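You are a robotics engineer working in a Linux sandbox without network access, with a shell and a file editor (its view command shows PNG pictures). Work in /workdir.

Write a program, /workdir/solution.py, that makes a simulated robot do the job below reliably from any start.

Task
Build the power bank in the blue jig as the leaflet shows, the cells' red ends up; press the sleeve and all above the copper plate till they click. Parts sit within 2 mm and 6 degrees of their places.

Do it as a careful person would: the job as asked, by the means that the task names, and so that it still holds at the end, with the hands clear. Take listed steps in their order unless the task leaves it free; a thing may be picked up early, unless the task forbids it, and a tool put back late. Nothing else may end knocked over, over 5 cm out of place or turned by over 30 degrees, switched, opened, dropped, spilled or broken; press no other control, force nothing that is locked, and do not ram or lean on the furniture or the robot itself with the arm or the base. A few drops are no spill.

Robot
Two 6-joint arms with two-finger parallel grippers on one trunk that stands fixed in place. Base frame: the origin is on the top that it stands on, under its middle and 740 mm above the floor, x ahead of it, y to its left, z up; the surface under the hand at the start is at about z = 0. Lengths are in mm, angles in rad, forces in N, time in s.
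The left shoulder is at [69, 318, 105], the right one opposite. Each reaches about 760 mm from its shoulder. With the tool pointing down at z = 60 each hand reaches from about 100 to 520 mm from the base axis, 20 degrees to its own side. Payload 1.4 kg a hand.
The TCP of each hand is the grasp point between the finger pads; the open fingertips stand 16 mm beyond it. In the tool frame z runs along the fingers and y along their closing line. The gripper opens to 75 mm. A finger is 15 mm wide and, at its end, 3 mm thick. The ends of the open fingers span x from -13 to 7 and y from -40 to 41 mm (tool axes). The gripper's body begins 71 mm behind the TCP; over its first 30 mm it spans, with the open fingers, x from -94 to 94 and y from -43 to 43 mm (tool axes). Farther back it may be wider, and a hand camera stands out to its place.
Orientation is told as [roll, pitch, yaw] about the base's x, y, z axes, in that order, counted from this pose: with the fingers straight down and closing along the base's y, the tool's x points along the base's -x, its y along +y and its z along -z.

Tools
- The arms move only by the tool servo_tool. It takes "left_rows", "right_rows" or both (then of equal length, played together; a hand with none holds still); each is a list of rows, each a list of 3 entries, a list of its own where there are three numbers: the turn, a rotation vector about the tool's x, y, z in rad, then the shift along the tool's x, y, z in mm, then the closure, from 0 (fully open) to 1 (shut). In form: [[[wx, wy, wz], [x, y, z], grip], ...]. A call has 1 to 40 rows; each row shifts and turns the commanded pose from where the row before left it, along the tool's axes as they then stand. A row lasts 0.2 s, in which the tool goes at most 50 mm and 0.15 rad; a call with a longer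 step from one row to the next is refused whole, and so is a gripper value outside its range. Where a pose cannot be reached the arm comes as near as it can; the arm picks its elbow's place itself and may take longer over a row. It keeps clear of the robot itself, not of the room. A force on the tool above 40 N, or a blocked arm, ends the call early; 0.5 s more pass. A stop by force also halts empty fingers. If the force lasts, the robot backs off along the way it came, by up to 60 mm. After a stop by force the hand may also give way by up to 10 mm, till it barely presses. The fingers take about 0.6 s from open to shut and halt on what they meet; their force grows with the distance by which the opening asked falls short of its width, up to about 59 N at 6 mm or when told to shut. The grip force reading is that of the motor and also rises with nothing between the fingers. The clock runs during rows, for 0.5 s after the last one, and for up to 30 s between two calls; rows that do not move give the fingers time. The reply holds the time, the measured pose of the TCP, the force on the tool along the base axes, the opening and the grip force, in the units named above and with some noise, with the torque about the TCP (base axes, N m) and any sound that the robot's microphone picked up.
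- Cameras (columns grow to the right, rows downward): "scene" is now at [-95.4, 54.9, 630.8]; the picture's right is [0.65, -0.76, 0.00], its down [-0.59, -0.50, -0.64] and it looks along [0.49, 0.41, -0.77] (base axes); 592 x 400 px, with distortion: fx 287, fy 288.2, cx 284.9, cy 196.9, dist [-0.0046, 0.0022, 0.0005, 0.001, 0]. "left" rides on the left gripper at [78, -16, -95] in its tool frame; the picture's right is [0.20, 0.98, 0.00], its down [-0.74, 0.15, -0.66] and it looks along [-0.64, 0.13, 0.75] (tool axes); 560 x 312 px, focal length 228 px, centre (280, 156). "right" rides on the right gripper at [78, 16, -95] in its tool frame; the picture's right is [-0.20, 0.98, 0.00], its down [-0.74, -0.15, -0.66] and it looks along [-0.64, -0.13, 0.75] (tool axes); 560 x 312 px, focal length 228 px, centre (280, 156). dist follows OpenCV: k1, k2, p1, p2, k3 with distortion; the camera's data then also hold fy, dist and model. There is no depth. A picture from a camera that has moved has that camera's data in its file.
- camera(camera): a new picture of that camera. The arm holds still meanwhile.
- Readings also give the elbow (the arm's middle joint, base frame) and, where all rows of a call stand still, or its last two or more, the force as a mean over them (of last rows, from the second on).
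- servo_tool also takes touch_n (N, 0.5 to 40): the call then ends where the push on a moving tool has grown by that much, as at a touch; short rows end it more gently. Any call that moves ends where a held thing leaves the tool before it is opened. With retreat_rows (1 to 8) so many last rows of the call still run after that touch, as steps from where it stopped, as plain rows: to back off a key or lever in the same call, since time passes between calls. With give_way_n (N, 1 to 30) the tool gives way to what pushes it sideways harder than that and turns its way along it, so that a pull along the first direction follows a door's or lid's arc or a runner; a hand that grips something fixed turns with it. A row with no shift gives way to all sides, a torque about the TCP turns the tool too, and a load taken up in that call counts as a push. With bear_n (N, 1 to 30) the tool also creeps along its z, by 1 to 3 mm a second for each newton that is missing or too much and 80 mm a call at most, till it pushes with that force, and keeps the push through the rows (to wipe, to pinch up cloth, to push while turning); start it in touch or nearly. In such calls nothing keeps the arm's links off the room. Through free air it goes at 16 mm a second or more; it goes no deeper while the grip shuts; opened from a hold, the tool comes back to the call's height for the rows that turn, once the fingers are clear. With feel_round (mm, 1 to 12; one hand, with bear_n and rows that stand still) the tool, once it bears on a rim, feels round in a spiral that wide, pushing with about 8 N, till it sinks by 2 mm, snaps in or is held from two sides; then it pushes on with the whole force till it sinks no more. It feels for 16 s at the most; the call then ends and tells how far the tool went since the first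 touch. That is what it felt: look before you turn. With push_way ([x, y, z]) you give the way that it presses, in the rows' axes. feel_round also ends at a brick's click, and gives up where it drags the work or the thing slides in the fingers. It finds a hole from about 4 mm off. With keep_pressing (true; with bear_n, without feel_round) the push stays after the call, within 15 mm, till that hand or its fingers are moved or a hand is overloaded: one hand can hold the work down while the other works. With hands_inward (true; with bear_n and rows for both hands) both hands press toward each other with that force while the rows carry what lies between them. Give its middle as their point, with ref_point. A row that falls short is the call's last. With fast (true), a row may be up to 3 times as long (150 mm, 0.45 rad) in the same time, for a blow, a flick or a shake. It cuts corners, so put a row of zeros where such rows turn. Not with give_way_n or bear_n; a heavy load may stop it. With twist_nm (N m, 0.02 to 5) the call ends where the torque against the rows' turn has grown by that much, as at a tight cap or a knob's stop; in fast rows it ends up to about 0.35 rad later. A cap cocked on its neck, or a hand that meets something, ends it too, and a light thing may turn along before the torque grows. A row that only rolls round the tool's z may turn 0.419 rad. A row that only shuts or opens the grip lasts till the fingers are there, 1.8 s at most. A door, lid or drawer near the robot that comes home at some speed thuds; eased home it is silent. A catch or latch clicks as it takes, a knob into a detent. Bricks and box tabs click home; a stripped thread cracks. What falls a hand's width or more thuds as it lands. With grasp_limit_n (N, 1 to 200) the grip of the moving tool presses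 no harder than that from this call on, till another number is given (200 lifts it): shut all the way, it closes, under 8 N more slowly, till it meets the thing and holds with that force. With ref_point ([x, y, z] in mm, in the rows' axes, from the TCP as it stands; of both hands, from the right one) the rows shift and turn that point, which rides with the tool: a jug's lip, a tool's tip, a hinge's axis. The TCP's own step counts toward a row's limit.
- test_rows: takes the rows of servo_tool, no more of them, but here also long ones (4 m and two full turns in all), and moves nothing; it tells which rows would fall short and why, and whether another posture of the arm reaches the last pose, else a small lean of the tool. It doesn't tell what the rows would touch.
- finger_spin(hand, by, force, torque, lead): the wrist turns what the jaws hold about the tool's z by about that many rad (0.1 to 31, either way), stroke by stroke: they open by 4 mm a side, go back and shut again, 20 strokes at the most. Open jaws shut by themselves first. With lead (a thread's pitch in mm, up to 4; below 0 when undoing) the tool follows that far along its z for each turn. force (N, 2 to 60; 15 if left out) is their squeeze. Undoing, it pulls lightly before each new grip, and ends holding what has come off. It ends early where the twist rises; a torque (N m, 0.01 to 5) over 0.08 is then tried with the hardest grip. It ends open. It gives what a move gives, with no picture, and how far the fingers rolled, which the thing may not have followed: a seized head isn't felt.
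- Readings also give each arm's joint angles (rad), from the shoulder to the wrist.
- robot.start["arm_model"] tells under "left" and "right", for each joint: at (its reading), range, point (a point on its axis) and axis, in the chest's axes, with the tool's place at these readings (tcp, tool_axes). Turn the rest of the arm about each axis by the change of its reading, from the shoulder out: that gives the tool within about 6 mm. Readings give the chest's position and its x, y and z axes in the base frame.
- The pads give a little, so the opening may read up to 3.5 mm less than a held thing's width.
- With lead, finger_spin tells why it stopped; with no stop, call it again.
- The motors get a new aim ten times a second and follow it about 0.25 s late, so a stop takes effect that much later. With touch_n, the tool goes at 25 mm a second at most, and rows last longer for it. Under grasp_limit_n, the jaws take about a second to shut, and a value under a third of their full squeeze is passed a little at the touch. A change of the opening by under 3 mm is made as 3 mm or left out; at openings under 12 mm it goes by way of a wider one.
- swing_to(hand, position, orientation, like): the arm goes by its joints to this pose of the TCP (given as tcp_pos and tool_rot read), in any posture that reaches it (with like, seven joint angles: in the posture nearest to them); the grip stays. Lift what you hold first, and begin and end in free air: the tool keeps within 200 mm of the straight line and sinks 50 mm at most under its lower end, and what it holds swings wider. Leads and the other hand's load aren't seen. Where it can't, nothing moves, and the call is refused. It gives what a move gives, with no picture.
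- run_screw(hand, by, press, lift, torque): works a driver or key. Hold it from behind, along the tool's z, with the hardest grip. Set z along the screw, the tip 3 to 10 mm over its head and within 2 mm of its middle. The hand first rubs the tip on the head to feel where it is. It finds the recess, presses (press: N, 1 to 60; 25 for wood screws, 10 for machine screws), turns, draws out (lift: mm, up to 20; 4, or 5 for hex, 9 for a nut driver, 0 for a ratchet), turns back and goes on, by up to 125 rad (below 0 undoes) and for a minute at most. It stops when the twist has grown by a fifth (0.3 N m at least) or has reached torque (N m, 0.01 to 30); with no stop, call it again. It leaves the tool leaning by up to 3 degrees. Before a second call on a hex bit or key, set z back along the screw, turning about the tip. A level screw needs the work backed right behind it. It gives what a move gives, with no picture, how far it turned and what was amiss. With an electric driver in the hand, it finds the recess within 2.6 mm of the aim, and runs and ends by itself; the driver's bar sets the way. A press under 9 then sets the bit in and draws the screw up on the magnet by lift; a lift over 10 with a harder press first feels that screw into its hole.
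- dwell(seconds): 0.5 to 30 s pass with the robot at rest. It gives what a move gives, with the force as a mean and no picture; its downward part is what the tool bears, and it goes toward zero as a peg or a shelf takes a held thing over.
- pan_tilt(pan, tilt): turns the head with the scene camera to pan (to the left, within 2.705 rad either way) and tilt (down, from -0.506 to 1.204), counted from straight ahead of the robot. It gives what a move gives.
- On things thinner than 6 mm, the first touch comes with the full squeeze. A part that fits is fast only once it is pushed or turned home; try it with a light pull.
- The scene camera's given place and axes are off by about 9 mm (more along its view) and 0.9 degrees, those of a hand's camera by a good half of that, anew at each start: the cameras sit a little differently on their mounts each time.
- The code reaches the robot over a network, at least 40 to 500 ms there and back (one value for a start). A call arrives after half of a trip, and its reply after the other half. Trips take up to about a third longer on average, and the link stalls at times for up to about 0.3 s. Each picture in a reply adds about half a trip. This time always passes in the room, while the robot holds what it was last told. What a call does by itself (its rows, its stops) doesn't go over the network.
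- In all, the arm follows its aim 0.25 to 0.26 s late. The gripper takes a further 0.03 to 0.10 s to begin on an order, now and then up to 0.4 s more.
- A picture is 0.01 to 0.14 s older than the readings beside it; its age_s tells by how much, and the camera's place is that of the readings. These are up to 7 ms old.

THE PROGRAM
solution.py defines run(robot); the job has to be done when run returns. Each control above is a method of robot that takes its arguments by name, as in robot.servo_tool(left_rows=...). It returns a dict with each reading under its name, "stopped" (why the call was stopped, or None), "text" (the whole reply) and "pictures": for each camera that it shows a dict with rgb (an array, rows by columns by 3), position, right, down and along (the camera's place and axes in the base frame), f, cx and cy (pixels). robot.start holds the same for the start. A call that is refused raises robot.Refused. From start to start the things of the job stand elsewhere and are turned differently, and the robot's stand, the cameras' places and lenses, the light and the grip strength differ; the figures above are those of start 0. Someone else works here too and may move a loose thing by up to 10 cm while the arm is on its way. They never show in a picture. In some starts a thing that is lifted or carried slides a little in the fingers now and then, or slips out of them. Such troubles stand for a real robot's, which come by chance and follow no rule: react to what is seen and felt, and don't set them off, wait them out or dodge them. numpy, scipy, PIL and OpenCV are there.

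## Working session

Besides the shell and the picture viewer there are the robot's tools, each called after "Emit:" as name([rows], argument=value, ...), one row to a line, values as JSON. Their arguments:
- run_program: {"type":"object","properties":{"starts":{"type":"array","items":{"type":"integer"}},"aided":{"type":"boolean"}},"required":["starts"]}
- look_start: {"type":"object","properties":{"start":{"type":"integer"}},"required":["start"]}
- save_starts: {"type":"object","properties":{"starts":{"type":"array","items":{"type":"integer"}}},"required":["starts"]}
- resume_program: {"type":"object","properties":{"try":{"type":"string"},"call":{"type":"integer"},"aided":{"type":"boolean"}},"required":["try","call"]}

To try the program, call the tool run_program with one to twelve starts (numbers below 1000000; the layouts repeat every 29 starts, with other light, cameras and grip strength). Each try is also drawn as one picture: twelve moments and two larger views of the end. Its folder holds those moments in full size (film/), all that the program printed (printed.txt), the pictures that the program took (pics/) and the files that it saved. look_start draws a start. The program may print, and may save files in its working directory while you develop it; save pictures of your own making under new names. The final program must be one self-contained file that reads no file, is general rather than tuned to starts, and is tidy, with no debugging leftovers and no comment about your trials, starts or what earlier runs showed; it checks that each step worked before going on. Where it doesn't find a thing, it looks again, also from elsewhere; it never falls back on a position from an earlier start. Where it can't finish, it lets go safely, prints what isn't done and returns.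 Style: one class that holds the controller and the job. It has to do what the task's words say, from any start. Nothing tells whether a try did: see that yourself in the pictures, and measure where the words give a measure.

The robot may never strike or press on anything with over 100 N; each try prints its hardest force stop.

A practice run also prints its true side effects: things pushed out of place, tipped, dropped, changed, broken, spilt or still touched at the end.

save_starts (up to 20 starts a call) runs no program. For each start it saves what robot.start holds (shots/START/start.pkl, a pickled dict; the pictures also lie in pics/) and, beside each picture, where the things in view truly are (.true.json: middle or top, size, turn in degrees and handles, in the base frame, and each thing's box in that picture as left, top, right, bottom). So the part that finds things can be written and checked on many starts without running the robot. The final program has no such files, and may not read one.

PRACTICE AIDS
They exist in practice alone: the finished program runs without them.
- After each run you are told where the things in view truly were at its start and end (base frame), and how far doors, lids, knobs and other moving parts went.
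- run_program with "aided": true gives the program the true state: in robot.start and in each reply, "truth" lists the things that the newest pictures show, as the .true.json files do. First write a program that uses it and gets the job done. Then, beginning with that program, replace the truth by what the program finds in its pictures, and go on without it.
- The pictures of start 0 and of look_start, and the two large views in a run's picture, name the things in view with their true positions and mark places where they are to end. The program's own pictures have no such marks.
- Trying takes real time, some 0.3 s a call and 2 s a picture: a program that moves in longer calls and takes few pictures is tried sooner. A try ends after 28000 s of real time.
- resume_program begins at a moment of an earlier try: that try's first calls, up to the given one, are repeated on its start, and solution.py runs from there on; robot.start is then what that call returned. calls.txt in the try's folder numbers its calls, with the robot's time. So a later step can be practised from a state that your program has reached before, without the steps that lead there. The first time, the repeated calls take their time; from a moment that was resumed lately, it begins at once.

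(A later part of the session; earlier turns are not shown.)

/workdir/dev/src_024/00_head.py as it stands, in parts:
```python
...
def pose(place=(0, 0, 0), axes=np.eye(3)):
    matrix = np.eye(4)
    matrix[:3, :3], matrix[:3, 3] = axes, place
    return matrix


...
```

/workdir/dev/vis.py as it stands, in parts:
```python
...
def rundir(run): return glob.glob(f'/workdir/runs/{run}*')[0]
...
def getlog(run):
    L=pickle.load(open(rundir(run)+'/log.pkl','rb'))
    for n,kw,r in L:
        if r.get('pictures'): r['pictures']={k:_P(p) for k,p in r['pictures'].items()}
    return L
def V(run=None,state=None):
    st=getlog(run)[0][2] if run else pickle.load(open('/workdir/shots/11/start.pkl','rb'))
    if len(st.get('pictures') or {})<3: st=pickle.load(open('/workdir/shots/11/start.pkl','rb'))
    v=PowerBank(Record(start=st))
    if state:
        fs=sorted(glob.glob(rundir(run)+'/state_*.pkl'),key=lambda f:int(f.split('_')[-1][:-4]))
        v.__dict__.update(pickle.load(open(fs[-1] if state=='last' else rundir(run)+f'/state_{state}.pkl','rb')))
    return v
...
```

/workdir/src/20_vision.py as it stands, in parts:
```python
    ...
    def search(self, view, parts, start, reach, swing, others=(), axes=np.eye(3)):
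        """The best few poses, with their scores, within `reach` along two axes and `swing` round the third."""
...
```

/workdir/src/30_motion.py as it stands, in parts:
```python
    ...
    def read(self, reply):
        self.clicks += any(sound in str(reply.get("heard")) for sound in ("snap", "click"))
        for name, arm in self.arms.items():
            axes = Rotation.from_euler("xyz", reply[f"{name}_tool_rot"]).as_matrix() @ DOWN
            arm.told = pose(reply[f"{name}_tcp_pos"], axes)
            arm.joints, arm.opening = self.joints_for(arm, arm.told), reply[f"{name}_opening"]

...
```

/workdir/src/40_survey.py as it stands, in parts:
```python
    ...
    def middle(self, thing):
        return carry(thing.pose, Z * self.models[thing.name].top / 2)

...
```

```bash
cd /workdir && cat src/20_vision.py; cat tools/lg.sh; cat dev/vis.py
```

```text
    # ------------------------------------------------------------------ models

    @staticmethod
    def rim_of(layer):
        """The corners of a layer's outline, counter-clockwise."""
        radius = min(layer.corner, layer.length / 2, layer.width / 2)
        half = np.array([layer.length, layer.width]) / 2 - radius
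        steps = int(np.clip(radius * 2, 4, 12)) if radius else 0
        points = []
        for quarter, signs in enumerate(((1, 1), (-1, 1), (-1, -1), (1, -1))):
            angles = (quarter + np.linspace(0, 1, steps + 1)) * np.pi / 2
            points += list(half * signs + radius * np.c_[np.cos(angles), np.sin(angles)])
        points = np.array(points) + (layer.x, layer.y)
        return points[norm(points - np.roll(points, 1, 0)) > 1e-6]

    def model_of(self, layers):
        """A shape's height map, for sight lines and clearances, and samples of its edges."""
        half = np.max([[abs(k.x) + k.length / 2, abs(k.y) + k.width / 2] for k in layers], 0) + 1
        heights = np.full(np.ceil(half[::-1] * 2 * GRID).astype(int), -1.0, np.float32)
        paints, rims, posts = np.full(heights.shape, 99, np.uint8), [], []
        for index, layer in enumerate(layers):
            points = self.rim_of(layer)
            polygon, colour = [np.int32(((points + half) * GRID - 0.5) * 16)], list(COLOURS).index(layer.colour)
            level = layer.high if layer.kind != "hole" else layer.low or -1
            if layer.kind != "mark" and level > heights[int((layer.y + half[1]) * GRID), int((layer.x + half[0]) * GRID)] or layer.kind == "hole":
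                cv2.fillPoly(heights, polygon, level, shift=4)
            cv2.fillPoly(paints, polygon, 99 if layer.kind == "hole" and layer.length < 60 or level < 0 else colour, shift=4)
            sides = np.roll(points, -1, 0) - points
            normals = unit(sides[:, ::-1] * (1, -1)) * (-1 if layer.kind == "hole" else 1)
            along = np.r_[0, np.cumsum(norm(sides))]
            count = int(max(12, along[-1] / SPACING))
            marks = (np.arange(count) + 0.5) * along[-1] / count
            side = np.searchsorted(along, marks) - 1
            places = points[side] + unit(sides[side]) * (marks - along[side])[:, None]
            outline = layer.kind != "hole" and (index == 0 or layer.colour != layers[0].colour)
            outline = outline and layer.colour not in ("steel", "wood")
            tags = [layer.low, layer.high, colour, outline, index]
            rims.append(np.c_[places, normals[side], np.tile(tags, (count, 1))])
            if layer.kind == "solid" and layer.high - layer.low > 3:
                posts.append(np.c_[points, normals, np.tile(tags, (len(points), 1)),
                                   np.roll(normals, 1, 0)])
        top, spots = max(k.high for k in layers), []
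        for colour in np.setdiff1d(paints, 99):
            cells = np.argwhere(cv2.erode(np.uint8(paints == colour), np.ones((11, 11))))
            cells = cells[self.chance.permutation(len(cells))[:len(cells) // 400 + 16]]
            spots.append(np.c_[(cells[:, ::-1] + 0.5) / GRID - half, heights[tuple(cells.T)], np.full(len(cells), colour)])
        return Record(half=half, top=top, heights=heights, inner=cv2.erode(heights, np.ones((4, 4))),
                      rims=np.vstack(rims), posts=np.vstack(posts or [np.zeros((0, 11))]),
                      spots=np.vstack(spots), radius=norm(half - 1), fair=0.2 + 0.9 / norm(half - 1), boxes=self.boxes_of(layers), skin=self.skin_of(layers[0], top))

    def skin_of(self, layer, top):
        """Points on the hull of a shape, for its clearance while it is carried."""
        corners = self.rim_of(layer)
        sides = zip(corners, np.roll(corners, -1, 0))
        rim = np.vstack([np.linspace(a, b, int(norm(b - a) / 8) + 1, endpoint=False) for a, b in sides])
        rim = rim[::2] if layer.length < 30 else rim
        return np.vstack([np.c_[rim, np.full(len(rim), z)] for z in np.linspace(layer.low, top, int(top / 25) + 2)])

    @staticmethod
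    def height_at(model, heights, points):
        cells = ((points[..., :2] + model.half) * GRID).astype(int)
        return heights[np.clip(cells[..., 1], 0, heights.shape[0] - 1),
                       np.clip(cells[..., 0], 0, heights.shape[1] - 1)]

    def hides(self, name, place, eye, points):
        """Which of the points the shape hides from the eye."""
        model, back = self.models[name], inverse(place)
        start = carry(back, points)
        ray = unit(carry(back, eye) - start) + 1e-9
        limits = (np.array([np.r_[-model.half, 0], np.r_[model.half, model.top]])[:, None] - start) / ray
        near = np.maximum(limits.min(0).max(1), 1.0)
        far = np.minimum(limits.max(0).min(1), norm(eye - points))
        hidden = far > near
        if hidden.any():
            near, far = near[hidden, None], far[hidden, None]
            steps = near + (far - near) * np.linspace(0, 1, int((far - near).max() / 1.2) + 2)
            path = start[hidden, None] + steps[..., None] * ray[hidden, None]
            below = path[..., 2] < self.height_at(model, model.inner, path) - 0.2
            hidden[hidden] = (below & (path[..., 2] > 0.2)).any(1)
        return hidden

    @staticmethod
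    def finger_corners(opening):
        """The corners of both fingers' sections: front inner, front outer, back outer, back inner."""
        corners = FINGER[:, [[1, 3, 0], [1, 4, 0], [2, 4, 0], [2, 3, 0]]] + Y * opening / 2
        return np.array([corners, corners * (1, -1, 1)])

    def finger_edges(self, opening):
        """Edge rows of the open fingers' outline, in the tool frame."""
        rows = []
        for corners in self.finger_corners(opening):
            line = corners[[2, 1, 0, 0, 0, 1, 2], [1, 1, 1, 0, 3, 3, 3]]
            for first, second, count in zip(line, line[1:], (10, 14, 3, 6, 14, 8)):
                points = first + (np.arange(count)[:, None] + 0.5) / count * (second - first)
                tags = np.r_[unit(second - first), corners[1].mean(0) - (first + second) / 2,
                             list(COLOURS).index("finger"), 1, 0]
                rows.append(np.c_[points, np.tile(tags, (count, 1))])
        return np.vstack(rows)

    def edges_of(self, name, place, view):
        """Rows of point, tangent, way into the shape, colour, outline flag, layer for its edges."""
        rows = self.finger_edges(view.opening) if name == "fingers" else self.own_edges(name, place, view)
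        rows[:, :9] = (rows[:, :9].reshape(-1, 3) @ place[:3, :3].T).reshape(-1, 9)
        rows[:, :3] += place[:3, 3]
        return rows

    def own_edges(self, name, place, view):
        model, eye = self.models[name], carry(inverse(place), view.pose[:3, 3])
        scale = view.f / norm(eye - Z * model.top / 2)
        rims = model.rims[::int(max(1, 2.2 / (SPACING * scale)))]
        normal = np.c_[rims[:, 2:4], np.zeros(len(rims))]
        tangent, tags = np.cross(Z, normal), rims[:, 6:9]
        low, high = np.c_[rims[:, :2], rims[:, 4]], np.c_[rims[:, :2], rims[:, 5]]
        facing = (unit(eye - high) * normal).sum(1)
        wall = facing * (rims[:, 5] - rims[:, 4]) * scale
        above, under = eye[2] > rims[:, 5], (eye[2] < 0) & (rims[:, 4] == 0)
        upper = np.c_[high, tangent, np.where(above[:, None], -normal, -Z), tags]
        upper[(wall > 0) & above, 10] = 0
        lower = np.c_[low, tangent, np.where(wall[:, None] > 0, Z, -normal), tags]
        lower[(wall > 0) & under, 10] = 0
        rows = [upper[np.where(above, (wall <= 0) | (wall > 2.2), wall > 0)], lower[(wall > 0) | under]]
        posts = model.posts
        sight = unit(eye[:2] - posts[:, :2])
        after, before = (sight * posts[:, 2:4]).sum(1), (sight * posts[:, 9:11]).sum(1)
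        for post in posts[after * before < 0]:
            count = int(max(2, (post[5] - post[4]) * min(1 / SPACING, scale / 2.5)))
            inward = np.r_[-post[2:4] - post[9:11], 0]
            inward -= unit(np.r_[eye[:2] - post[:2], 0]) * (inward[:2] @ unit(eye[:2] - post[:2]))
            levels = post[4] + (post[5] - post[4]) * (np.arange(count) + 0.5) / count
            rows.append(np.c_[np.tile(post[:2], (count, 1)), levels,
                              np.tile(np.r_[Z, inward, post[6:9]], (count, 1))])
        return np.vstack(rows)

    # ------------------------------------------------------------------ pictures

    def view_of(self, camera, picture):
        rgb, f = np.asarray(picture["rgb"]), picture["f"]
        centre = np.array([picture["cx"], picture["cy"]]) - 0.5
        if "dist" in picture:
            lens = np.array([[f, 0, centre[0]], [0, picture["fy"], centre[1]], [0, 0, 1]])
            even = np.array([[f, 0, centre[0]], [0, f, centre[1]], [0, 0, 1]])
            rgb = cv2.undistort(rgb, lens, np.array(picture["dist"], float), None, even)
        image = cv2.GaussianBlur(rgb.astype(np.float32), (0, 0), 0.5)
        logs = np.log(cv2.GaussianBlur(image, (0, 0), 0.5) + 10)
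        tones = np.dstack([logs[..., 0] - logs[..., 1], logs[..., 2] - logs[..., 1], logs.mean(2)])
        sample = tones[::3, ::3].reshape(-1, 3)
        casts = self.casts.setdefault(camera, [])
        wood = np.array([0.16, -0.29, 4.75])
        for _ in range(4):
            near = sample[(norm(sample[:, :2] - wood[:2]) < 0.11) & (sample[:, 2] > 3.9)]
            wood = np.median(near, 0) if len(near) > 300 else wood
        casts.append(wood)
        tones -= np.median(casts, 0) - (0.16, -0.29, 0)
        tones = np.dstack([tones, cv2.GaussianBlur(tones[..., 0] + tones[..., 1], (0, 0), 1.0)])
        left, _, right = np.linalg.svd(np.c_[picture["right"], picture["down"], picture["along"]])
        told = pose(picture["position"], left @ right)
        return Record(camera=camera, image=image, tones=tones, f=f, centre=centre, told=told,
                      pose=told, free=np.ones(rgb.shape[:2], np.uint8), maps={}, seen=[], denied=[])

    def mask_fingers(self, view, margin=3):
        view.free[:] = 1
        rail = np.array(list(itertools.product((-30, 12), (-62, 62), (-60, -70))))
        pieces = [corners[k:k + 2].reshape(-1, 3) for corners in self.finger_corners(view.opening)
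                  for k in range(len(FINGER) - 2)]
        for piece in pieces + [rail]:
            cv2.fillConvexPoly(view.free, cv2.convexHull(np.int32(
                np.rint(self.project(view, carry(view.tool, piece))))), 0)
        view.free = cv2.erode(view.free, np.ones((2 * margin + 1,) * 2))

    @staticmethod
    def project(view, points):
        local = (points - view.pose[:3, 3]) @ view.pose[:3, :3]
        return view.centre + view.f * local[..., :2] / np.maximum(local[..., 2:], 5)

    @staticmethod
    def unproject(view, pixel, height):
        ray = view.pose[:3, :3] @ np.r_[(np.asarray(pixel) - view.centre) / view.f, 1]
        return view.pose[:3, 3] + ray * (height - view.pose[2, 3]) / min(ray[2], -0.02)

    @staticmethod
    def lookup(image, pixels, *first):
        cells = np.rint(pixels).astype(int)
        return image[(*first, np.clip(cells[..., 1], 0, image.shape[len(first)] - 1),
                      np.clip(cells[..., 0], 0, image.shape[len(first) + 1] - 1))]

    @staticmethod
    def likeness(tones, colour):
        """How well tones match a colour (a name or an array of indices), from 0 to 1."""
        ranges = COLOUR_TABLE[list(COLOURS).index(colour) if isinstance(colour, str) else colour]
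        like = 1
        for index, soft in enumerate((0.08, 0.08, 0.25, 0.05)):
            tone, low, high = tones[..., index], ranges[..., index, 0], ranges[..., index, 1]
            like = np.minimum(like, 1 - np.maximum(low - tone, tone - high) / soft)
        return np.maximum(like, 0)

    def colour_map(self, view, colour):
        if colour not in view.maps:
            tones = view.tones
            if colour == "glint":
                light = np.uint8(np.clip(tones[::2, ::2, 2] * 80 + 128, 0, 255))
                round_about = cv2.resize(cv2.medianBlur(light, 21), view.free.shape[::-1]) / 80 - 1.6
                tones = tones - round_about[..., None] * (0, 0, 1, 0)
            view.maps[colour] = np.float32(self.likeness(tones, colour))
        return view.maps[colour]

    @staticmethod
    def edge_maps(view):
        """Edge strength in eight directions, widened by a pixel."""
        if "edges" not in view.maps:
            across, down = (cv2.Sobel(view.image, -1, *order) / 8 for order in ((1, 0), (0, 1)))
            light, maps = view.image.mean(2) + 30, []
            for angle in np.arange(8) * np.pi / 8:
                normal = norm(across * np.cos(angle) + down * np.sin(angle))
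                tangent = norm(down * np.cos(angle) - across * np.sin(angle))
                strength = np.float32(np.maximum(normal - tangent, 0) / light) ** 2
                strength = cv2.dilate(strength / (strength + EDGE ** 2), np.ones((3, 3)))
                maps.append(cv2.GaussianBlur(strength, (0, 0), 0.7))
            view.maps["edges"] = np.uint8(np.array(maps) * 255)
        return view.maps["edges"]

    def before(self, view, parts, place, others, reach):
        """Those of the other shapes that may hide some of a group from a view."""
        def ball(name, where):
            model = self.models[name]
            return carry(where, Z * model.top / 2) - view.pose[:3, 3], np.hypot(model.radius, model.top / 2)

        def hiding(ray, radius, target, size):
            along = np.clip(ray @ target / (target @ target), 0, 1)
            return norm(ray - along * target) < radius + along * (size + reach)

        targets = [ball(name, place @ offset) for name, offset in parts]
        return [other for other in others if any(hiding(*ball(*other), *target) for target in targets)]

    def seen_edges(self, view, parts, place, others=()):
        """The edge samples of a rigid group that the view shows, with their pixels and normals."""
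        placed = [(name, place @ offset) for name, offset in parts]
        rows = np.vstack([self.edges_of(name, where, view) for name, where in placed])
        total = len(rows)
        for name, where in placed + list(others):
            if name in self.models:
                rows = rows[~self.hides(name, where, view.pose[:3, 3], rows[:, :3])]
                total = len(rows) if any(where is own for _, own in placed) else total
        pixels = self.project(view, rows[:, :3])
        along = self.project(view, rows[:, :3] + 0.1 * rows[:, 3:6]) - pixels
        normals = unit(along[:, ::-1] * (1, -1))
        inward = ((self.project(view, rows[:, :3] + 0.1 * rows[:, 6:9]) - pixels) * normals).sum(1)
        normals[inward > 0] *= -1
        shown = ((pixels > 2) & (pixels < np.array(view.free.shape[::-1]) - 3)).all(1)
        shown &= self.lookup(view.free, pixels) > 0
        return Record(rows=rows[shown], pixels=pixels[shown], normals=normals[shown],
                      share=shown.sum() / max(total, 1))

    def edge_offers(self, view, seen, reach):
        """Offsets along each sample's normal at which the picture has an edge, and their merit."""
        steps = np.arange(-reach - 2, reach + 2.1, 0.5)
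        path = np.float32(seen.pixels[:, None] + steps[:, None] * seen.normals[:, None])
        tangent = np.float32(seen.normals[:, None, ::-1] * (1, -1))
        profile = sum(cv2.remap(view.image, path + shift * tangent, None, cv2.INTER_LINEAR,
                                borderMode=cv2.BORDER_REPLICATE) for shift in (-1, 0, 1)) / 3
        slope = norm(profile[:, 2:] - profile[:, :-2])
        before, peak, after = slope[:, 2:-4], slope[:, 3:-3], slope[:, 4:-2]
        offsets = steps[4:-4] + 0.25 * (before - after) / np.minimum(before - 2 * peak + after, -1e-6)
        strength = (peak / (profile[:, 4:-4].mean(2) + 30)) ** 2
        tones = cv2.remap(view.tones, path, None, cv2.INTER_LINEAR, borderMode=cv2.BORDER_REPLICATE)
        like = self.likeness(tones, seen.rows[:, 9].astype(int)[:, None])
        inside = np.maximum(like[:, :-8], like[:, 1:-7])
        merit = strength / (strength + EDGE ** 2) * (0.1 + 0.9 * inside)
        merit *= np.where(seen.rows[:, 10:11] > 0, 1 - 0.6 * like[:, 8:], 0.7)
        return offsets, merit * ((peak > before) & (peak >= after))

    @staticmethod
    def slopes(view, seen, origin):
        """How far each sample moves along its normal, in pixels, for a twist about the origin."""
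        local = (seen.rows[:, :3] - view.pose[:3, 3]) @ view.pose[:3, :3]
        push = np.c_[seen.normals, -(seen.normals * local[:, :2]).sum(1) / local[:, 2]]
        push = (push * view.f / local[:, 2:]) @ view.pose[:3, :3].T
        return np.c_[np.cross(seen.rows[:, :3] - origin, push), push]

    def fit(self, view, parts, start, doubt, others=(), first=None, widths=(2.0, 1.0, 0.6)):
        """Fits a rigid group's edges to the view, from a pose with the covariance `doubt`."""
        place = start if first is None else first
        prior = np.diag(np.r_[np.zeros(6), BLEED ** -2])
        prior[:6, :6] = np.linalg.inv(doubt)
        found = Record(pose=place, doubt=doubt, weight=np.zeros((6, 6)), score=0.0, share=0.0, count=0)
        for width in widths:
            seen = self.seen_edges(view, parts, place, others)
            if len(seen.rows) < 6:
                return found
            offsets, merit = self.edge_offers(view, seen, np.ceil(2 * width + 1))
            slopes, shift = np.c_[self.slopes(view, seen, place[:3, 3]), seen.rows[:, 10]], np.zeros(7)
            noise = 0.35 ** 2 * max(1.0, len(slopes) / 30)
            for _ in range(4):
                pull = merit * np.exp(-0.5 * ((offsets - (slopes @ shift)[:, None]) / width) ** 2)
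                best = np.arange(len(pull)), pull.argmax(1)
                weight = slopes.T * pull[best] @ slopes / noise
                shift = np.linalg.solve(weight + prior, slopes.T @ (pull[best] * offsets[best]) / noise
                                        + prior[:, :6] @ gap(place, start))
            place = nudge(place, shift[:6])
        weight = weight[:6, :6] - np.outer(weight[6, :6], weight[6, :6]) / (weight[6, 6] + prior[6, 6])
        return Record(pose=place, doubt=np.linalg.inv(weight + prior[:6, :6]), weight=weight, share=seen.share,
                      score=pull[best].sum() / np.where(seen.rows[:, 10] > 0, 1, 0.7).sum(),
                      count=len(slopes), seen=seen, pull=pull[best], miss=offsets[best] - slopes @ shift)

    def search(self, view, parts, start, reach, swing, others=(), axes=np.eye(3)):
        """The best few poses, with their scores, within `reach` along two axes and `swing` round the third."""
        step = 2.4 * norm(start[:3, 3] - view.pose[:3, 3]) / view.f
        radius = max(self.models[name].radius if name in self.models else 50 for name, _ in parts)
        line = np.arange(-np.ceil(reach / step), np.ceil(reach / step) + 1) * step
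        shifts = np.array(list(itertools.product(line, line))) @ axes[:, :2].T
        count = int(np.ceil(swing * radius / (1.5 * step)))
        edges, found = self.edge_maps(view), []
        for angle in np.linspace(-swing, swing, 2 * count + 1):
            place = nudge(start, np.r_[axes[:, 2] * angle, 0, 0, 0])
            seen = self.seen_edges(view, parts, place, others)
            if len(seen.rows) < 6:
                continue
            some = np.unique(np.linspace(0, len(seen.rows) - 1, 130).astype(int))
            rows, normals = seen.rows[some], seen.normals[some]
            pixels = self.project(view, rows[:, :3] + shifts[:, None])
            way = np.rint(np.arctan2(normals[:, 1], normals[:, 0]) * 8 / np.pi).astype(int) % 8
            merit = self.lookup(edges, pixels, way) / 255
            for index in np.unique(rows[:, 9]).astype(int):
                own, like = rows[:, 9] == index, self.colour_map(view, list(COLOURS)[index])
                inside, outside = (self.lookup(like, pixels[:, own] + k * normals[own]) for k in (-2.0, 2.5))
                merit[:, own] *= (0.1 + 0.9 * inside) * np.where(rows[own, 10] > 0, 1 - 0.6 * outside, 0.7)
            scores = np.where(self.lookup(view.free, pixels) > 0, merit, 0.2).mean(1)
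            found += [(scores[k], nudge(place, np.r_[0, 0, 0, shifts[k]])) for k in np.argsort(-scores)[:6]]
        best = []
        for score, place in sorted(found, key=lambda entry: -entry[0]):
            apart = (gap(place, other) * np.r_[[radius] * 3, 1, 1, 1] for _, other in best)
            if all(norm(twist) > 2.5 * step for twist in apart):
                best.append((score, place))
                if len(best) == 3:
                    break
        return best

    def fill(self, view, name, place, others=()):
        """How well the faces of a shape show their colours, from 0 to 1."""
        model, eye = self.models[name], carry(inverse(place), view.pose[:3, 3])
        scale = view.f / norm(eye)
        walls = model.rims[(model.rims[:, 8] == 0) & (model.rims[:, 6] != list(COLOURS).index("steel"))][::1 + int(model.radius / 20)]
        facing = (unit(eye - np.c_[walls[:, :2], walls[:, 5]])[:, :2] * walls[:, 2:4]).sum(1)
        walls = walls[(facing > 0.3) & (facing * (walls[:, 5] - walls[:, 4]) * scale > 4)]
        mirrors = (model.spots[:, 3] == list(COLOURS).index("steel")) & (place[2, 2] < 0.5)
        spots = np.vstack([np.c_[walls[:, :2], walls[:, 4:6] @ (1 - k, k), walls[:, 6]] for k in (0.4, 0.7)]
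                          + [model.spots[~mirrors]] * int(unit(eye - Z * model.top)[2] > 0.3))
        points = carry(place, spots[:, :3])
        pixels = self.project(view, points)
        shown = (self.lookup(view.free, pixels) > 0) & ((pixels > 0) & (pixels < view.free.shape[::-1])).all(1)
        for other, where in [(name, place)] + list(others):
            shown[shown] = ~self.hides(other, where, view.pose[:3, 3], points[shown])
        colours = spots[shown, 3].astype(int)
        like = self.likeness(self.lookup(view.tones, pixels[shown]), colours)
        each = [like[colours == colour].mean() for colour in np.unique(colours) if (colours == colour).sum() > 5]
        return like.mean() * (0.4 + 0.6 * min(1.0, min(each) / 0.5)) if each else 0.8

    def grade(self, view, parts, found, others=()):
        """Gives a fit its quality, from its edges and from the colours of its first part."""
        found.fill = self.fill(view, parts[0][0], found.pose @ parts[0][1], others)
        found.quality = found.score * found.fill ** 1.5 * min(1.0, found.count / 15)
        return found

    def locate(self, view, parts, start, doubt, reach, swing, others=()):
        """Searches round a pose and fits the most promising places; gives the best fit."""
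        others = self.before(view, parts, start, others, reach)
        fits = [self.grade(view, parts, self.fit(view, parts, start, doubt, others, first), others)
                for _, first in self.search(view, parts, start, reach, swing, others) or [(0, start)]]
        return max(fits, key=lambda found: found.quality)

#!/bin/bash
# lg.sh RUN FROM TO [extra grep -v]   (FROM/TO: regex)
awk -v a="$2" -v b="$3" '$0~a{f=1} f{print} f&&$0~b{exit}' runs/$1*/log.txt | grep -v "PIC\|  sight\|guess\|grasp_limit${4:+\|$4}" | sed 's/np.float64//g; s/  */ /g; s/\[ /[/g' | sed -E "s,([0-9]\.[0-9]{2})[0-9]+,\1,g; s,array,,g" | cut -c1-${W:-170}
import sys,pickle,numpy as np,cv2,glob,os,time
exec(''.join(open(f).read() for f in sorted(glob.glob('/workdir/src/[0-9]*.py'))))
np.set_printoptions(precision=2,suppress=True,linewidth=170)
I4=np.eye(4)
VERB=[0]
def _say(self,*a):
    if VERB[0]: print(*[round(float(x),2) if isinstance(x,(float,np.floating)) else x for x in a])
PowerBank.say=_say;PowerBank.show=lambda *a:None;PowerBank.mark=lambda s,t:None
def rundir(run): return glob.glob(f'/workdir/runs/{run}*')[0]
class _P(dict):
    def __getitem__(s,k): return cv2.imdecode(s['png'],1) if k=='rgb' and dict.get(s,'rgb') is None else dict.__getitem__(s,k)
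def getlog(run):
    L=pickle.load(open(rundir(run)+'/log.pkl','rb'))
    for n,kw,r in L:
        if r.get('pictures'): r['pictures']={k:_P(p) for k,p in r['pictures'].items()}
    return L
def V(run=None,state=None):
    st=getlog(run)[0][2] if run else pickle.load(open('/workdir/shots/11/start.pkl','rb'))
    if len(st.get('pictures') or {})<3: st=pickle.load(open('/workdir/shots/11/start.pkl','rb'))
    v=PowerBank(Record(start=st))
    if state:
        fs=sorted(glob.glob(rundir(run)+'/state_*.pkl'),key=lambda f:int(f.split('_')[-1][:-4]))
        v.__dict__.update(pickle.load(open(fs[-1] if state=='last' else rundir(run)+f'/state_{state}.pkl','rb')))
    return v
def loadviews(v,run,scene=False,only=None):
    L=getlog(run);last=L[0][2];out=[];k=0
    for n,kw,r in L:
        if 'clock' in r: last=r
        if n=='camera':
            k+=1
            if only and k not in only: continue
            for h,p in r['pictures'].items():
                if h=='scene' and not scene: continue
                w=v.view_of(h,p);w.name=f'{run[:3]}/{k}';w.k=k;w.truth=r.get('truth')
                if h!='scene':
                    arm=v.arms[h];w.joints=v.joints_for(arm,w.told@inverse(arm.mount));w.opening=last[h+'_opening'];v.place_view(w)
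                out.append(w)
    return out
def overlay(v,view,fits,sc=3,pad=25,box=None,gam=.75,title='',dots=True,full=False):
    px=np.vstack(([] if full else [f.seen.pixels for f in fits if f.count]) or [np.array([[0,0],[599,399]])])
    lo=np.maximum(px.min(0)-pad,0).astype(int);hi=np.minimum(px.max(0)+pad,view.free.shape[::-1]).astype(int)
    if box: sc=min(box[0]/(hi[0]-lo[0]),box[1]/(hi[1]-lo[1]))
    im=(255*np.clip(view.image[lo[1]:hi[1],lo[0]:hi[0]]/235,0,1)**gam).astype(np.uint8)[...,::-1]
    im=cv2.resize(im,None,fx=sc,fy=sc,interpolation=cv2.INTER_CUBIC)
    for f in fits:
        if not f.count or not dots: continue
        for p,w in zip(f.seen.pixels,f.pull):
            cv2.circle(im,tuple(np.rint(((p-lo+.5)*sc-.5)*16).astype(int)),14 if sc>1.6 else 6,(0,255,0) if w>.25 else (255,0,255),-1,cv2.LINE_AA,4)
    if view.camera!='scene': im=im[::-1,::-1].copy()
    cv2.putText(im,title,(3,12),0,.42,(0,255,255))
    return im
def tile(ims,cols,out='/workdir/view/a.png'):
    w=max(i.shape[1] for i in ims);h=max(i.shape[0] for i in ims)
    M=np.zeros((h*((len(ims)+cols-1)//cols),w*cols,3),np.uint8)
    for k,i in enumerate(ims): M[k//cols*h:k//cols*h+i.shape[0],k%cols*w:k%cols*w+i.shape[1]]=i
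    cv2.imwrite(out,M)
def upgrade(v):
    for h,a in v.arms.items():
        if len(a.errors)==16: a.errors=np.r_[a.errors[:10],0,0,0,a.errors[10:]];a.slot=ERRORS*(h=='right')
    for s in v.sightings:
        for x in s.seen: x.trust=1
    v.calibrate(1);v.calibrate(1);v.calibrate(6);return v
```

```bash
cd /workdir && ls; ls -d */028* 2>/dev/null; python tools/sum.py 028_start62 028_start77 028_start84 028_start90 2>&1 | cut -c1-400 | head -60
```

```text
dev
pics
runs
shots
solution.py
src
start0
tools
view
runs/028_start31
runs/028_start47
runs/028_start62
runs/028_start64
runs/028_start69
runs/028_start75
runs/028_start77
runs/028_start84
runs/028_start90
028_start62 surveyed@115: ex40 | bottom cap@138: Pc r c0.65 | spring plate@172: Pp rrrrr AGAIN r c0.47 | cell frame@196: Pf r c0.76 | cell@214: Pl c0.72 | cell@233: Pl r c0.64 | cell@252: Pl r c0.76 | cell@271: Pl r c0.61 | cell@293: Pl r c0.74 | cell@312: Pl r c0.67 | cell@332: Pl r c0.74 | cell@431: SHIFT(cell) RIVAL MISSED SHIFT(cell) RIVAL MISSED SHIFT(cell) RIVAL MISSED SHIFT(cell) STOP#355 R
028_start77 surveyed@118: ex40 | bottom cap@139: Pc c0.55 | spring plate@165: Pp r c0.33 | cell frame@193: ex2 Pf r c0.67 | cell@218: Pl GONE MISSED Pl c0.63 | cell@237: Pl r c0.63 | cell@256: Pl r c0.67 | cell@274: Pl c0.64 | cell@293: Pl r c0.67 | cell@312: Pl r c0.66 | cell@351: SHIFT(cell) Pl c0.69 | end@521: ex1 SHIFT(cell) RIVAL MISSED SHIFT(cell) RIVAL MISSED SHIFT(cell) SHIFT(cell) Pl GONE
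028_start84 surveyed@54: ex11 | bottom cap@78: Pc r c0.62 | spring plate@104: Pp rrrrr c0.52 | cell frame@127: Pf c0.78 | cell@147: Pr r c0.67 | cell@167: Pr c0.63 | cell@186: Pr r c0.65 | cell@204: Pr c0.58 | cell@224: Pr r c0.52 | cell@244: Pl c0.64 | cell@263: Pr c0.74 | cell@283: Pl r c0.6 | sleeve@312: Pl rrrrrpp snap p c0.39 | copper plate@333: Pp c0.66 | board@361: Pr rrrrrpp snap p c0.66 |
028_start90 surveyed@59: ex13 | bottom cap@250: Pc rrr AGAIN rrrrr AGAIN rrrr AGAIN rrrrr AGAIN r AGAIN rrrr AGAIN Pc rrrr AGAIN rrrrr AGAIN rrrrr AGAIN rr AGAIN rr AGAIN rrrrr AGAIN Pc r c0.5 | spring plate@277: Pp rrr c0.55 | cell frame@398: Pf STOP#281 MISSED Pf STOP#286 NOWAY MISSED Pf STOP#288 GONE MISSED ex2 Pf GONE MISSED ex28 Pf MISSED Pf r c0.78 | cell@419: Pr rr c0.61 | cell@438: Pr r c0
```

```bash
cd /workdir && python tools/sum.py 028_start62 028_start77 028_start84 028_start90 028_start31 028_start69 2>&1 | cut -c380-1500
```

```text
HIFT(cell) STOP#355 RIVAL MISSED SHIFT(cell) SHIFT(cell) Pl r c0.48 | sleeve@460: Pl SLID rrrrrppp snap p c0.49 | copper plate@482: Pp r c0.68 | board@508: Pl rrrrpp snap p c0.68 | button@563: SHIFT(butt) Pl rrrrrp snap p c0.81 | end@621: STOP#597 ex26 SHIFT(torc-none) | cpu 175 wall 1887 rss 383 
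) SHIFT(cell) Pl GONE MISSED STOP#455 STOP#467 STOP#479 STOP#489 STOP#509 STOP#513 ex40 | cpu 171 wall 1496 rss 361 
rrrrpp snap p c0.66 | button@414: SHIFT(butt) Pr rrrrrp snap p c0.81 | end@415: SHIFT(torc-none) | cpu 82 wall 1293 rss 297 
1 | cell@438: Pr r c0.66 | cell@458: Pr rr c0.59 | cell@480: Pr r c0.55 | cell@499: Pr r c0.57 | cell@518: Pl c0.74 | cell@538: Pl r c0.67 | cell@564: ex2 Pr r c0.48 | sleeve@592: Pl rrrrrpp snap p c0.5 | copper plate@611: Pp c0.69 | board@637: Pr SLID rrrrrp snap p c0.65 | end@653: SHIFT(butt) MISSED SHIFT(butt-none) | cpu 149 wall 1904 rss 316 
IN rrrrpp snap p c0.43 | copper plate@388: Pp c0.61 | board@416: Pr rrrrrpp snap p c0.53 | button@543: SHIFT(butt) MISSED SHIFT(butt) GONE MISSED ex2 SHIFT(butt) SHIFT(butt) MISSED SHIFT(butt) RIVAL MISSED SHIFT(butt) Pl rrrrr snap p c0.72 | torch@575: Pr rrrrrp snap p c0.71 | indicator@606: Pr rrrrrp snap p c0.43 | top cap@635: Pc rrrrrp snap p c0.68 | port cover@673: Pc rrrrr c0.92 p snap p c0.9 | end@674:  | cpu 134 wall 1874 rss 271 
 | board@423: Pr rrrrrpp snap p c0.57 | button@496: SHIFT(butt) SHIFT(butt) Pr rrrrrp snap p c0.75 | torch@726: SHIFT(torc) GONE MISSED ex18 SHIFT(torc) GONE MISSED ex7 SHIFT(torc) GONE MISSED ex11 SHIFT(torc) RIVAL MISSED SHIFT(torc) GONE MISSED ex7 SHIFT(torc) RIVAL MISSED SHIFT(torc) GONE MISSED ex8 SHIFT(torc) Pr GONE MISSED ex2 Pr rrrrrpp snap p c0.65 | indicator@757: Pr rrrrrp snap p c0.44 | top cap@784: Pc rrrrrpp snap p c0.71 | port cover@815: Pc c0.86 p snap p c0.89 | end@816:  | cpu 274 wall 2390 rss 371 
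```

```bash
cd /workdir && cat tools/plan2.py tools/tr.py; W=170 tools/lg.sh 028_start84 "built button" "XXXX" | tail -12; python tools/tr.py 028_start84 400 420 torch indicator "top cap" | tail -5
```

```text
"""plan2.py RUN name : plan for a part from the surveyed state of a run"""
exec(open('/workdir/dev/vis.py').read())
import re
def desc(pl):
    if not pl: return None
    t=pl.grasp.tool;til=np.degrees(np.arctan2(t[0,2]+t[1,2],-t[2,2]))
    return f'{pl.arm.name[0]}{til:+.0f}:{pl.cost:.0f} to {pl.put.place[:3,3].round()} {pl.put.place[2,2]:.1f}'
for a in sys.argv[1:]:
    run,name=a.split(':');n=re.search(r'MARK (\d+) surveyed',open(rundir(run)+'/log.txt').read()).group(1)
    v=V(run,n);v.button_tried=False;v.dropped=set()
    for k in PARTS:
        if k==name: break
        for hole in (HOLES if k=='cell' else [(0,0,0)]):
            if v.loose(k): v.things.remove(v.loose(k)[0])
            v.stack.append(v.add(k,v.seat_of(k,hole),built=True))
    for th in v.loose(name):
        if name=='cell' and not v.lying(th): continue
        t0=time.time();p=v.plan_seating(th,v.seat_of(name,HOLES[0] if name=='cell' else (0,0,0)));s=None if p else v.plan_standing(th);t1=time.time();l=None if p or s else v.plan_laying(th)
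        print(run,name,v.middle(th).round(),th.pose[:3,2].round(1),'seat',desc(p),'stand',desc(s),'lay',desc(l),'%.0fs %.0fs'%(t1-t0,time.time()-t1),flush=True)
"""tr.py RUN a b name...: truth of things along calls (only when changed)"""
import pickle,sys,glob,re
d=glob.glob('/workdir/runs/'+sys.argv[1]+'*')[0];L=pickle.load(open(d+'/log.pkl','rb'));a,b=int(sys.argv[2]),int(sys.argv[3]);last=None
m=re.search(r'CALL0=(\d+)',open(d+'/log.txt').read()[:200]);c0=int(m.group(1)) if m else 0
for i,(n,kw,r) in enumerate(L):
    if not a<=i+c0<=b: continue
    s=' | '.join('%s %s z%s t%s y%s'%(t['name'].split()[-1],[int(x) for x in t['centre'][:2]],[int(x) for x in t['foot_top_z']],t['tilt'],t.get('yaw')) for k in sys.argv[4:] for t in r.get('truth') or [] if k in t['name']).replace(', ',',').replace('.0','')
    if s!=last: print(i+c0,n[:5],len(kw.get('left_rows',kw.get('right_rows',[]))),s,r.get('heard') or '')
    last=s
== MARK 414 built button cpu 81 wall 1288 rss 297
SHIFT torch [128.68 -347.6 1.42] None
== MARK 415 end cpu 82 wall 1293 rss 297
400 servo 2 indicator [357,-45] z[0,12] t0 y90 | cap [436,-97] z[0,25] t0 y94 
```

```bash
cd /workdir && W=190 tools/lg.sh 028_start62 "built button" "XXXX" "explore" | head -60
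```

```text
== MARK 563 built button cpu 142 wall 1692 rss 382
 NEW torch 112 0.12 [445.84 -94.42 3.86] 1.0 [('torch', 108)]
 NEW torch 116 0.17 [43.88 205.75 1.43] 0.0 []
 #597 r n=23 {} pos [49.5, 152.5, 121.8] F [2.5, -17.8, -6.4] op 26.2 {'right hand out of reach, approached as far as the arm can': 'row 20 (row 20: the arm would meet the other arm; short b
 #598 r n=9 {} pos [46.3, 162.8, 106.1] F [-0.3, 14.1, 3.6] op 26.2 {'the right forearm leant on something, up to 12 N': ''}
 NEW torch 117 0.31 [26.52 247.51 14.19] 0.0 []
 NEW torch 118 0.12 [78.61 205.46 3.61] 0.0 []
SHIFT torch [79.36 197.25 9.75] None
== MARK 621 end cpu 175 wall 1887 rss 383
```

```bash
cd /workdir && cat > tools/first.py <<'E'
"""first.py RUN name...: first truth of things, and the surveyed records"""
exec(open('/workdir/dev/vis.py').read())
import re
for run in sys.argv[1].split(','):
    L=getlog(run);seen={}
    for i,(n,kw,r) in enumerate(L):
        for t in r.get('truth') or []:
            if any(k in t['name'] for k in sys.argv[2:]) and t['name'] not in seen:
                seen[t['name']]=1;print(run,i,t['name'],t['centre'],t['foot_top_z'],t['tilt'],t.get('yaw'))
    n=re.search(r'MARK (\d+) surveyed',open(rundir(run)+'/log.txt').read()).group(1)
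    v=V(run,n)
    for t in v.things:
        if any(k in t.name for k in sys.argv[2:]): print('   rec',t.name,v.middle(t).round(),t.pose[:3,2].round(1),round(t.proof,2))
E
python tools/first.py 028_start84,028_start62,028_start69,028_start64,028_start90,028_start31 torch indicator button
```

```text
028_start84 0 charge indicator [357.0, -45.0, 6.0] [0.0, 12.0] 0 90.0
028_start84 0 button cap [166.0, -166.0, 5.0] [0.0, 10.0] 90 72.0
028_start84 10 torch module [128.0, -347.0, 6.0] [0.0, 12.0] 0 -48.0
   rec button [ 168. -166.    5.] [-1.   0.1  0. ] 1.0
   rec indicator [359. -43.   6.] [0. 0. 1.] 0.73
   rec torch [ 129. -348.    8.] [0. 0. 1.] 0.69
   rec torch [576.  81.   6.] [-1.  -0.2  0. ] 0.02
028_start62 0 charge indicator [316.0, 275.0, 6.0] [0.0, 12.0] 0 163.0
028_start62 0 torch module [494.0, 145.0, 6.0] [0.0, 12.0] 0 167.0
028_start62 115 button cap [151.0, -36.0, 5.0] [0.0, 10.0] 90 178.0
   rec indicator [318. 274.   6.] [0. 0. 1.] 1.0
   rec button [152. -38.   6.] [0.2 1.  0. ] 1.0
   rec torch [405. 212.  -4.] [ 1. -0.  0.] 0.3
   rec torch [ 80. 395.  -7.] [-0.  1.  0.] 0.1
   rec torch [ -66. -149.    2.] [-1.  0.  0.] 0.01
   rec torch [ -66. -160.   -1.] [-1.  0.  0.] 0.01
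028_start69 0 charge indicator [141.0, -121.0, 6.0] [0.0, 12.0] 0 106.0
028_start69 0 torch module [229.0, -82.0, 6.0] [-1.0, 14.0] 90 10.0
028_start69 179 button cap [250.0, -314.0, 5.0] [-2.0, 12.0] 90 -49.0
   rec indicator [ 142. -123.    8.] [0. 0. 1.] 1.0
   rec torch [ 396. -216.   16.] [-0. -1.  0.] 0.15
   rec torch [ 375. -192.   18.] [ 1.  -0.1  0. ] 0.51
   rec button [ 250. -314.    7.] [-0.8 -0.6  0. ] 0.92
   rec torch [231. -83.   6.] [ 0.2 -1.   0. ] 0.66
   rec torch [ 380. -153.   16.] [ 0. -1.  0.] 0.08
   rec torch [ 442. -209.   30.] [0.1 1.  0. ] 0.21
   rec torch [ 387. -180.   20.] [-0.1 -1.   0. ] 0.11
028_start64 0 charge indicator [347.0, 198.0, 9.0] [3.0, 15.0] 0 19.0
028_start64 0 torch module [145.0, 321.0, 6.0] [0.0, 12.0] 0 -62.0
028_start64 18 button cap [444.0, 58.0, 5.0] [0.0, 10.0] 90 -82.0
   rec torch [146. 321.   6.] [0. 0. 1.] 1.0
   rec button [442.  56.   8.] [0. 0. 1.] 1.0
   rec indicator [568. 339.  35.] [0.7 0.7 0. ] 0.19
   rec indicator [350. 198.  10.] [0. 0. 1.] 0.6
028_start90 0 charge indicator [75.0, -132.0, 6.0] [0.0, 12.0] 0 -60.0
028_start90 0 torch module [298.0, -346.0, 6.0] [0.0, 12.0] 0 93.0
028_start90 59 button cap [504.0, -329.0, 5.0] [0.0, 10.0] 90 150.0
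   rec indicator [  76. -134.    8.] [0. 0. 1.] 0.63
   rec torch [ 304. -350.    4.] [0. 0. 1.] 0.63
   rec button [ 508. -330.    4.] [-0.4 -0.9  0. ] 0.78
028_start31 0 charge indicator [171.0, -191.0, 6.0] [0.0, 12.0] 0 48.0
028_start31 0 torch module [330.0, -83.0, 6.0] [0.0, 12.0] 0 -32.0
028_start31 67 button cap [465.0, -150.0, 5.0] [0.0, 10.0] 90 -135.0
   rec torch [331. -87.   6.] [0. 0. 1.] 1.0
   rec indicator [ 170. -194.    7.] [0. 0. 1.] 0.76
   rec button [ 466. -154.    4.] [ 0.7 -0.7  0. ] 1.0
```

```bash
cd /workdir && ls dev tools && ls runs | awk -F_ '{print $1}' | uniq -c | tr '\n' ' '; du -sh runs; df -h /workdir | tail -1
```

```text
dev:
ba11.pkl
base0.py
body.pkl
body2.pkl
e1.py
e2.py
e3.py
eba11.pkl
eba11b.pkl
exp_motion.py
mask_left.png
mask_right.png
mixin.py
q_button.pkl
q_torch.pkl
sfm11.pkl
sfm12.pkl
sfm16.pkl
src_024
vis.py
x_probe.py
x_small.py

tools:
aimtruth.py
armfit.py
ba2.py
body.py
body2.py
body3.py
body4.py
body5.py
btn.py
build.py
calls.py
cells.py
cmd.py
crop.py
eba.py
eba0.py
ed.py
fingerfit.py
fingermask.py
first.py
gt.py
jerr.py
kin0.py
lg.sh
mont.py
ortho.py
orthoshots.py
plan2.py
plans.py
rep.py
rep4.sh
rep5.sh
replay.py
segs.py
sfm.py
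sh.py
smallq.py
sum.py
tones.py
torch.py
tr.py
truths.py
walls.py
z.py
      1 002       1 004       1 005       1 006       3 007       1 008       2 009       1 010       4 011       4 012       2 013       1 014       1 015       1 016       1 017       3 018       4 019       1 020       1 021       1 022       1 023       9 024       1 025       8 026       1 027       9 028 16G	runs
/dev/vda        252G   17G   65G  21% /
```

```bash
cd /workdir; cat tools/truths.py; cat dev/mixin.py; ls shots
```

```text
import json,sys,pickle,glob
for s in range(7,29):
    T={}
    things=[]
    for c in ['scene','left','right']:
        try: d=json.load(open(f'shots/{s}/pics/000_{c}.true.json'))
        except: continue
        for t in d['things']:
            k=(t['name'],tuple(t['centre']))
            if k not in T: T[k]=t
    st=pickle.load(open(f'shots/{s}/start.pkl','rb'))
    print('S',s,[int(v) for v in st['left_tcp_pos']],[int(v) for v in st['right_tcp_pos']],st['head pan, tilt'])
    o=''
    for k,t in sorted(T.items()):
        n=t['name']; n={'round cell':'c','bottom cap':'BC','button cap':'btn','cell frame':'FR','charge indicator':'ind','charging board':'brd','copper contact plate':'cu','outer sleeve':'SL','spring plate':'sp','torch module':'tor'}.get(n,n)
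        o+=' %s(%d,%d%s'%(n,t['centre'][0],t['centre'][1],'' if n=='c' else ',%d;%d'%(t['centre'][2],t['yaw']))+(' T%d'%t['tilt'] if t['tilt'] else '')+')'
    print(o)


# ---- dev only
import pickle, time, os, traceback
np.set_printoptions(precision=2, suppress=True, linewidth=200)
def _pack(r):
    if not r.get('pictures'): return r
    return dict(r, pictures={k: dict(p, rgb=None, png=cv2.imencode('.png', np.asarray(p['rgb']))[1]) for k, p in r['pictures'].items()})
class Tap:
    def __init__(s, robot): s.r = robot; s.start = robot.start; s.Refused = robot.Refused; s.log = [('start', {}, robot.start)]; s.n = globals().get('CALL0', 0); s.pic = 0; s.out = open('log.txt', 'w'); print('CALL0=%d' % s.n, file=s.out)
    def __getattr__(s, name):
        def f(**kw):
            if time.time() - T0 > globals().get('WALL', 4400): raise RuntimeError('wall time')
            r = getattr(s.r, name)(**kw); s.n += 1; s.log.append((name, kw, _pack(r)))
            if name == 'camera': s.pic += 1; print('   #%d PIC %d %s' % (s.n, s.pic, kw['camera']), file=s.out, flush=True)
            if name == 'servo_tool':
                h = 'left' if 'left_rows' in kw else 'right'; o = {k: v for k, v in kw.items() if 'rows' not in k}
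                odd = {k: v for k, v in r.items() if not k.startswith(('left_', 'right_', 'chest', 'head', 'text', 'clock', 'pictures', 'stopped', 'truth')) and 'allow a turn' not in k and 'stops so far' not in k}
                if r['stopped'] or odd or o: print('   #%d %s n=%d %s pos %s F %s op %s %s %s' % (s.n, h[0], len(kw[h + '_rows']), o, r[h + '_tcp_pos'], r[h + '_force'], r[h + '_opening'], r['stopped'] or '', odd or ''), file=s.out, flush=True)
            return r
        return f
def _say(self, *a): print(*[round(float(x), 2) if isinstance(x, (float, np.floating)) else x for x in a], file=self.robot.out, flush=True)
PowerBank.say = _say
def _mark(self, tag):
    d = {k: v for k, v in self.__dict__.items() if k not in ('robot', 'models', 'say')}
    for a in self.arms.values():
        if a.last: a.last.maps = {}
    d['views'] = []
PowerBank.mark = _mark
def _show(self, view, fits, title):
    im = (255 * np.clip(view.image / 235, 0, 1) ** .75).astype(np.uint8)[..., ::-1]; sc = 2
    im = cv2.resize(im, None, fx=sc, fy=sc, interpolation=cv2.INTER_CUBIC)
    for f, col in zip(fits, ((0, 255, 0), (255, 255, 0), (0, 255, 255))):
        for p, w in zip(f.seen.pixels, f.pull) if f.count else ():
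            cv2.circle(im, tuple(np.rint(((p + .5) * sc - .5) * 16).astype(int)), 10, col if w > .25 else (255, 0, 255), -1, cv2.LINE_AA, 4)
    im = im[::-1, ::-1].copy(); cv2.putText(im, '%d %s' % (self.robot.n, title), (263, 20), 0, .6, (0, 255, 255))
    os.makedirs('show', exist_ok=True); cv2.imwrite('show/%03d.png' % self.robot.n, im)
PowerBank.show = _show
def _blind(self):
    self.robot.pan_tilt(pan=2.6, tilt=-0.4); self.robot.camera(camera='scene')
PowerBank.blind = _blind
def run(robot):
    global T0
    T0 = time.time(); tap = Tap(robot)
    if globals().get('STATE'): tap.start = pickle.load(open('/workdir/shots/11/start.pkl', 'rb'))
    job = PowerBank(tap)
    try:
        if globals().get('STATE'):
            job.__dict__.update(pickle.load(open(STATE, 'rb')))
            job.skin = job.finger_points()
            for t in job.stack[1:]: t.pose[2, 3] = job.seat_of(t.name)[2, 3]
        job.build()
    except Exception:
        print(traceback.format_exc()[-1200:]); traceback.print_exc(file=tap.out)
    pickle.dump(tap.log, open('log.pkl', 'wb')); job.mark('end')
0
1
10
11
12
13
14
15
16
17
18
19
2
20
21
22
23
24
25
26
27
28
3
4
5
6
7
8
9
```

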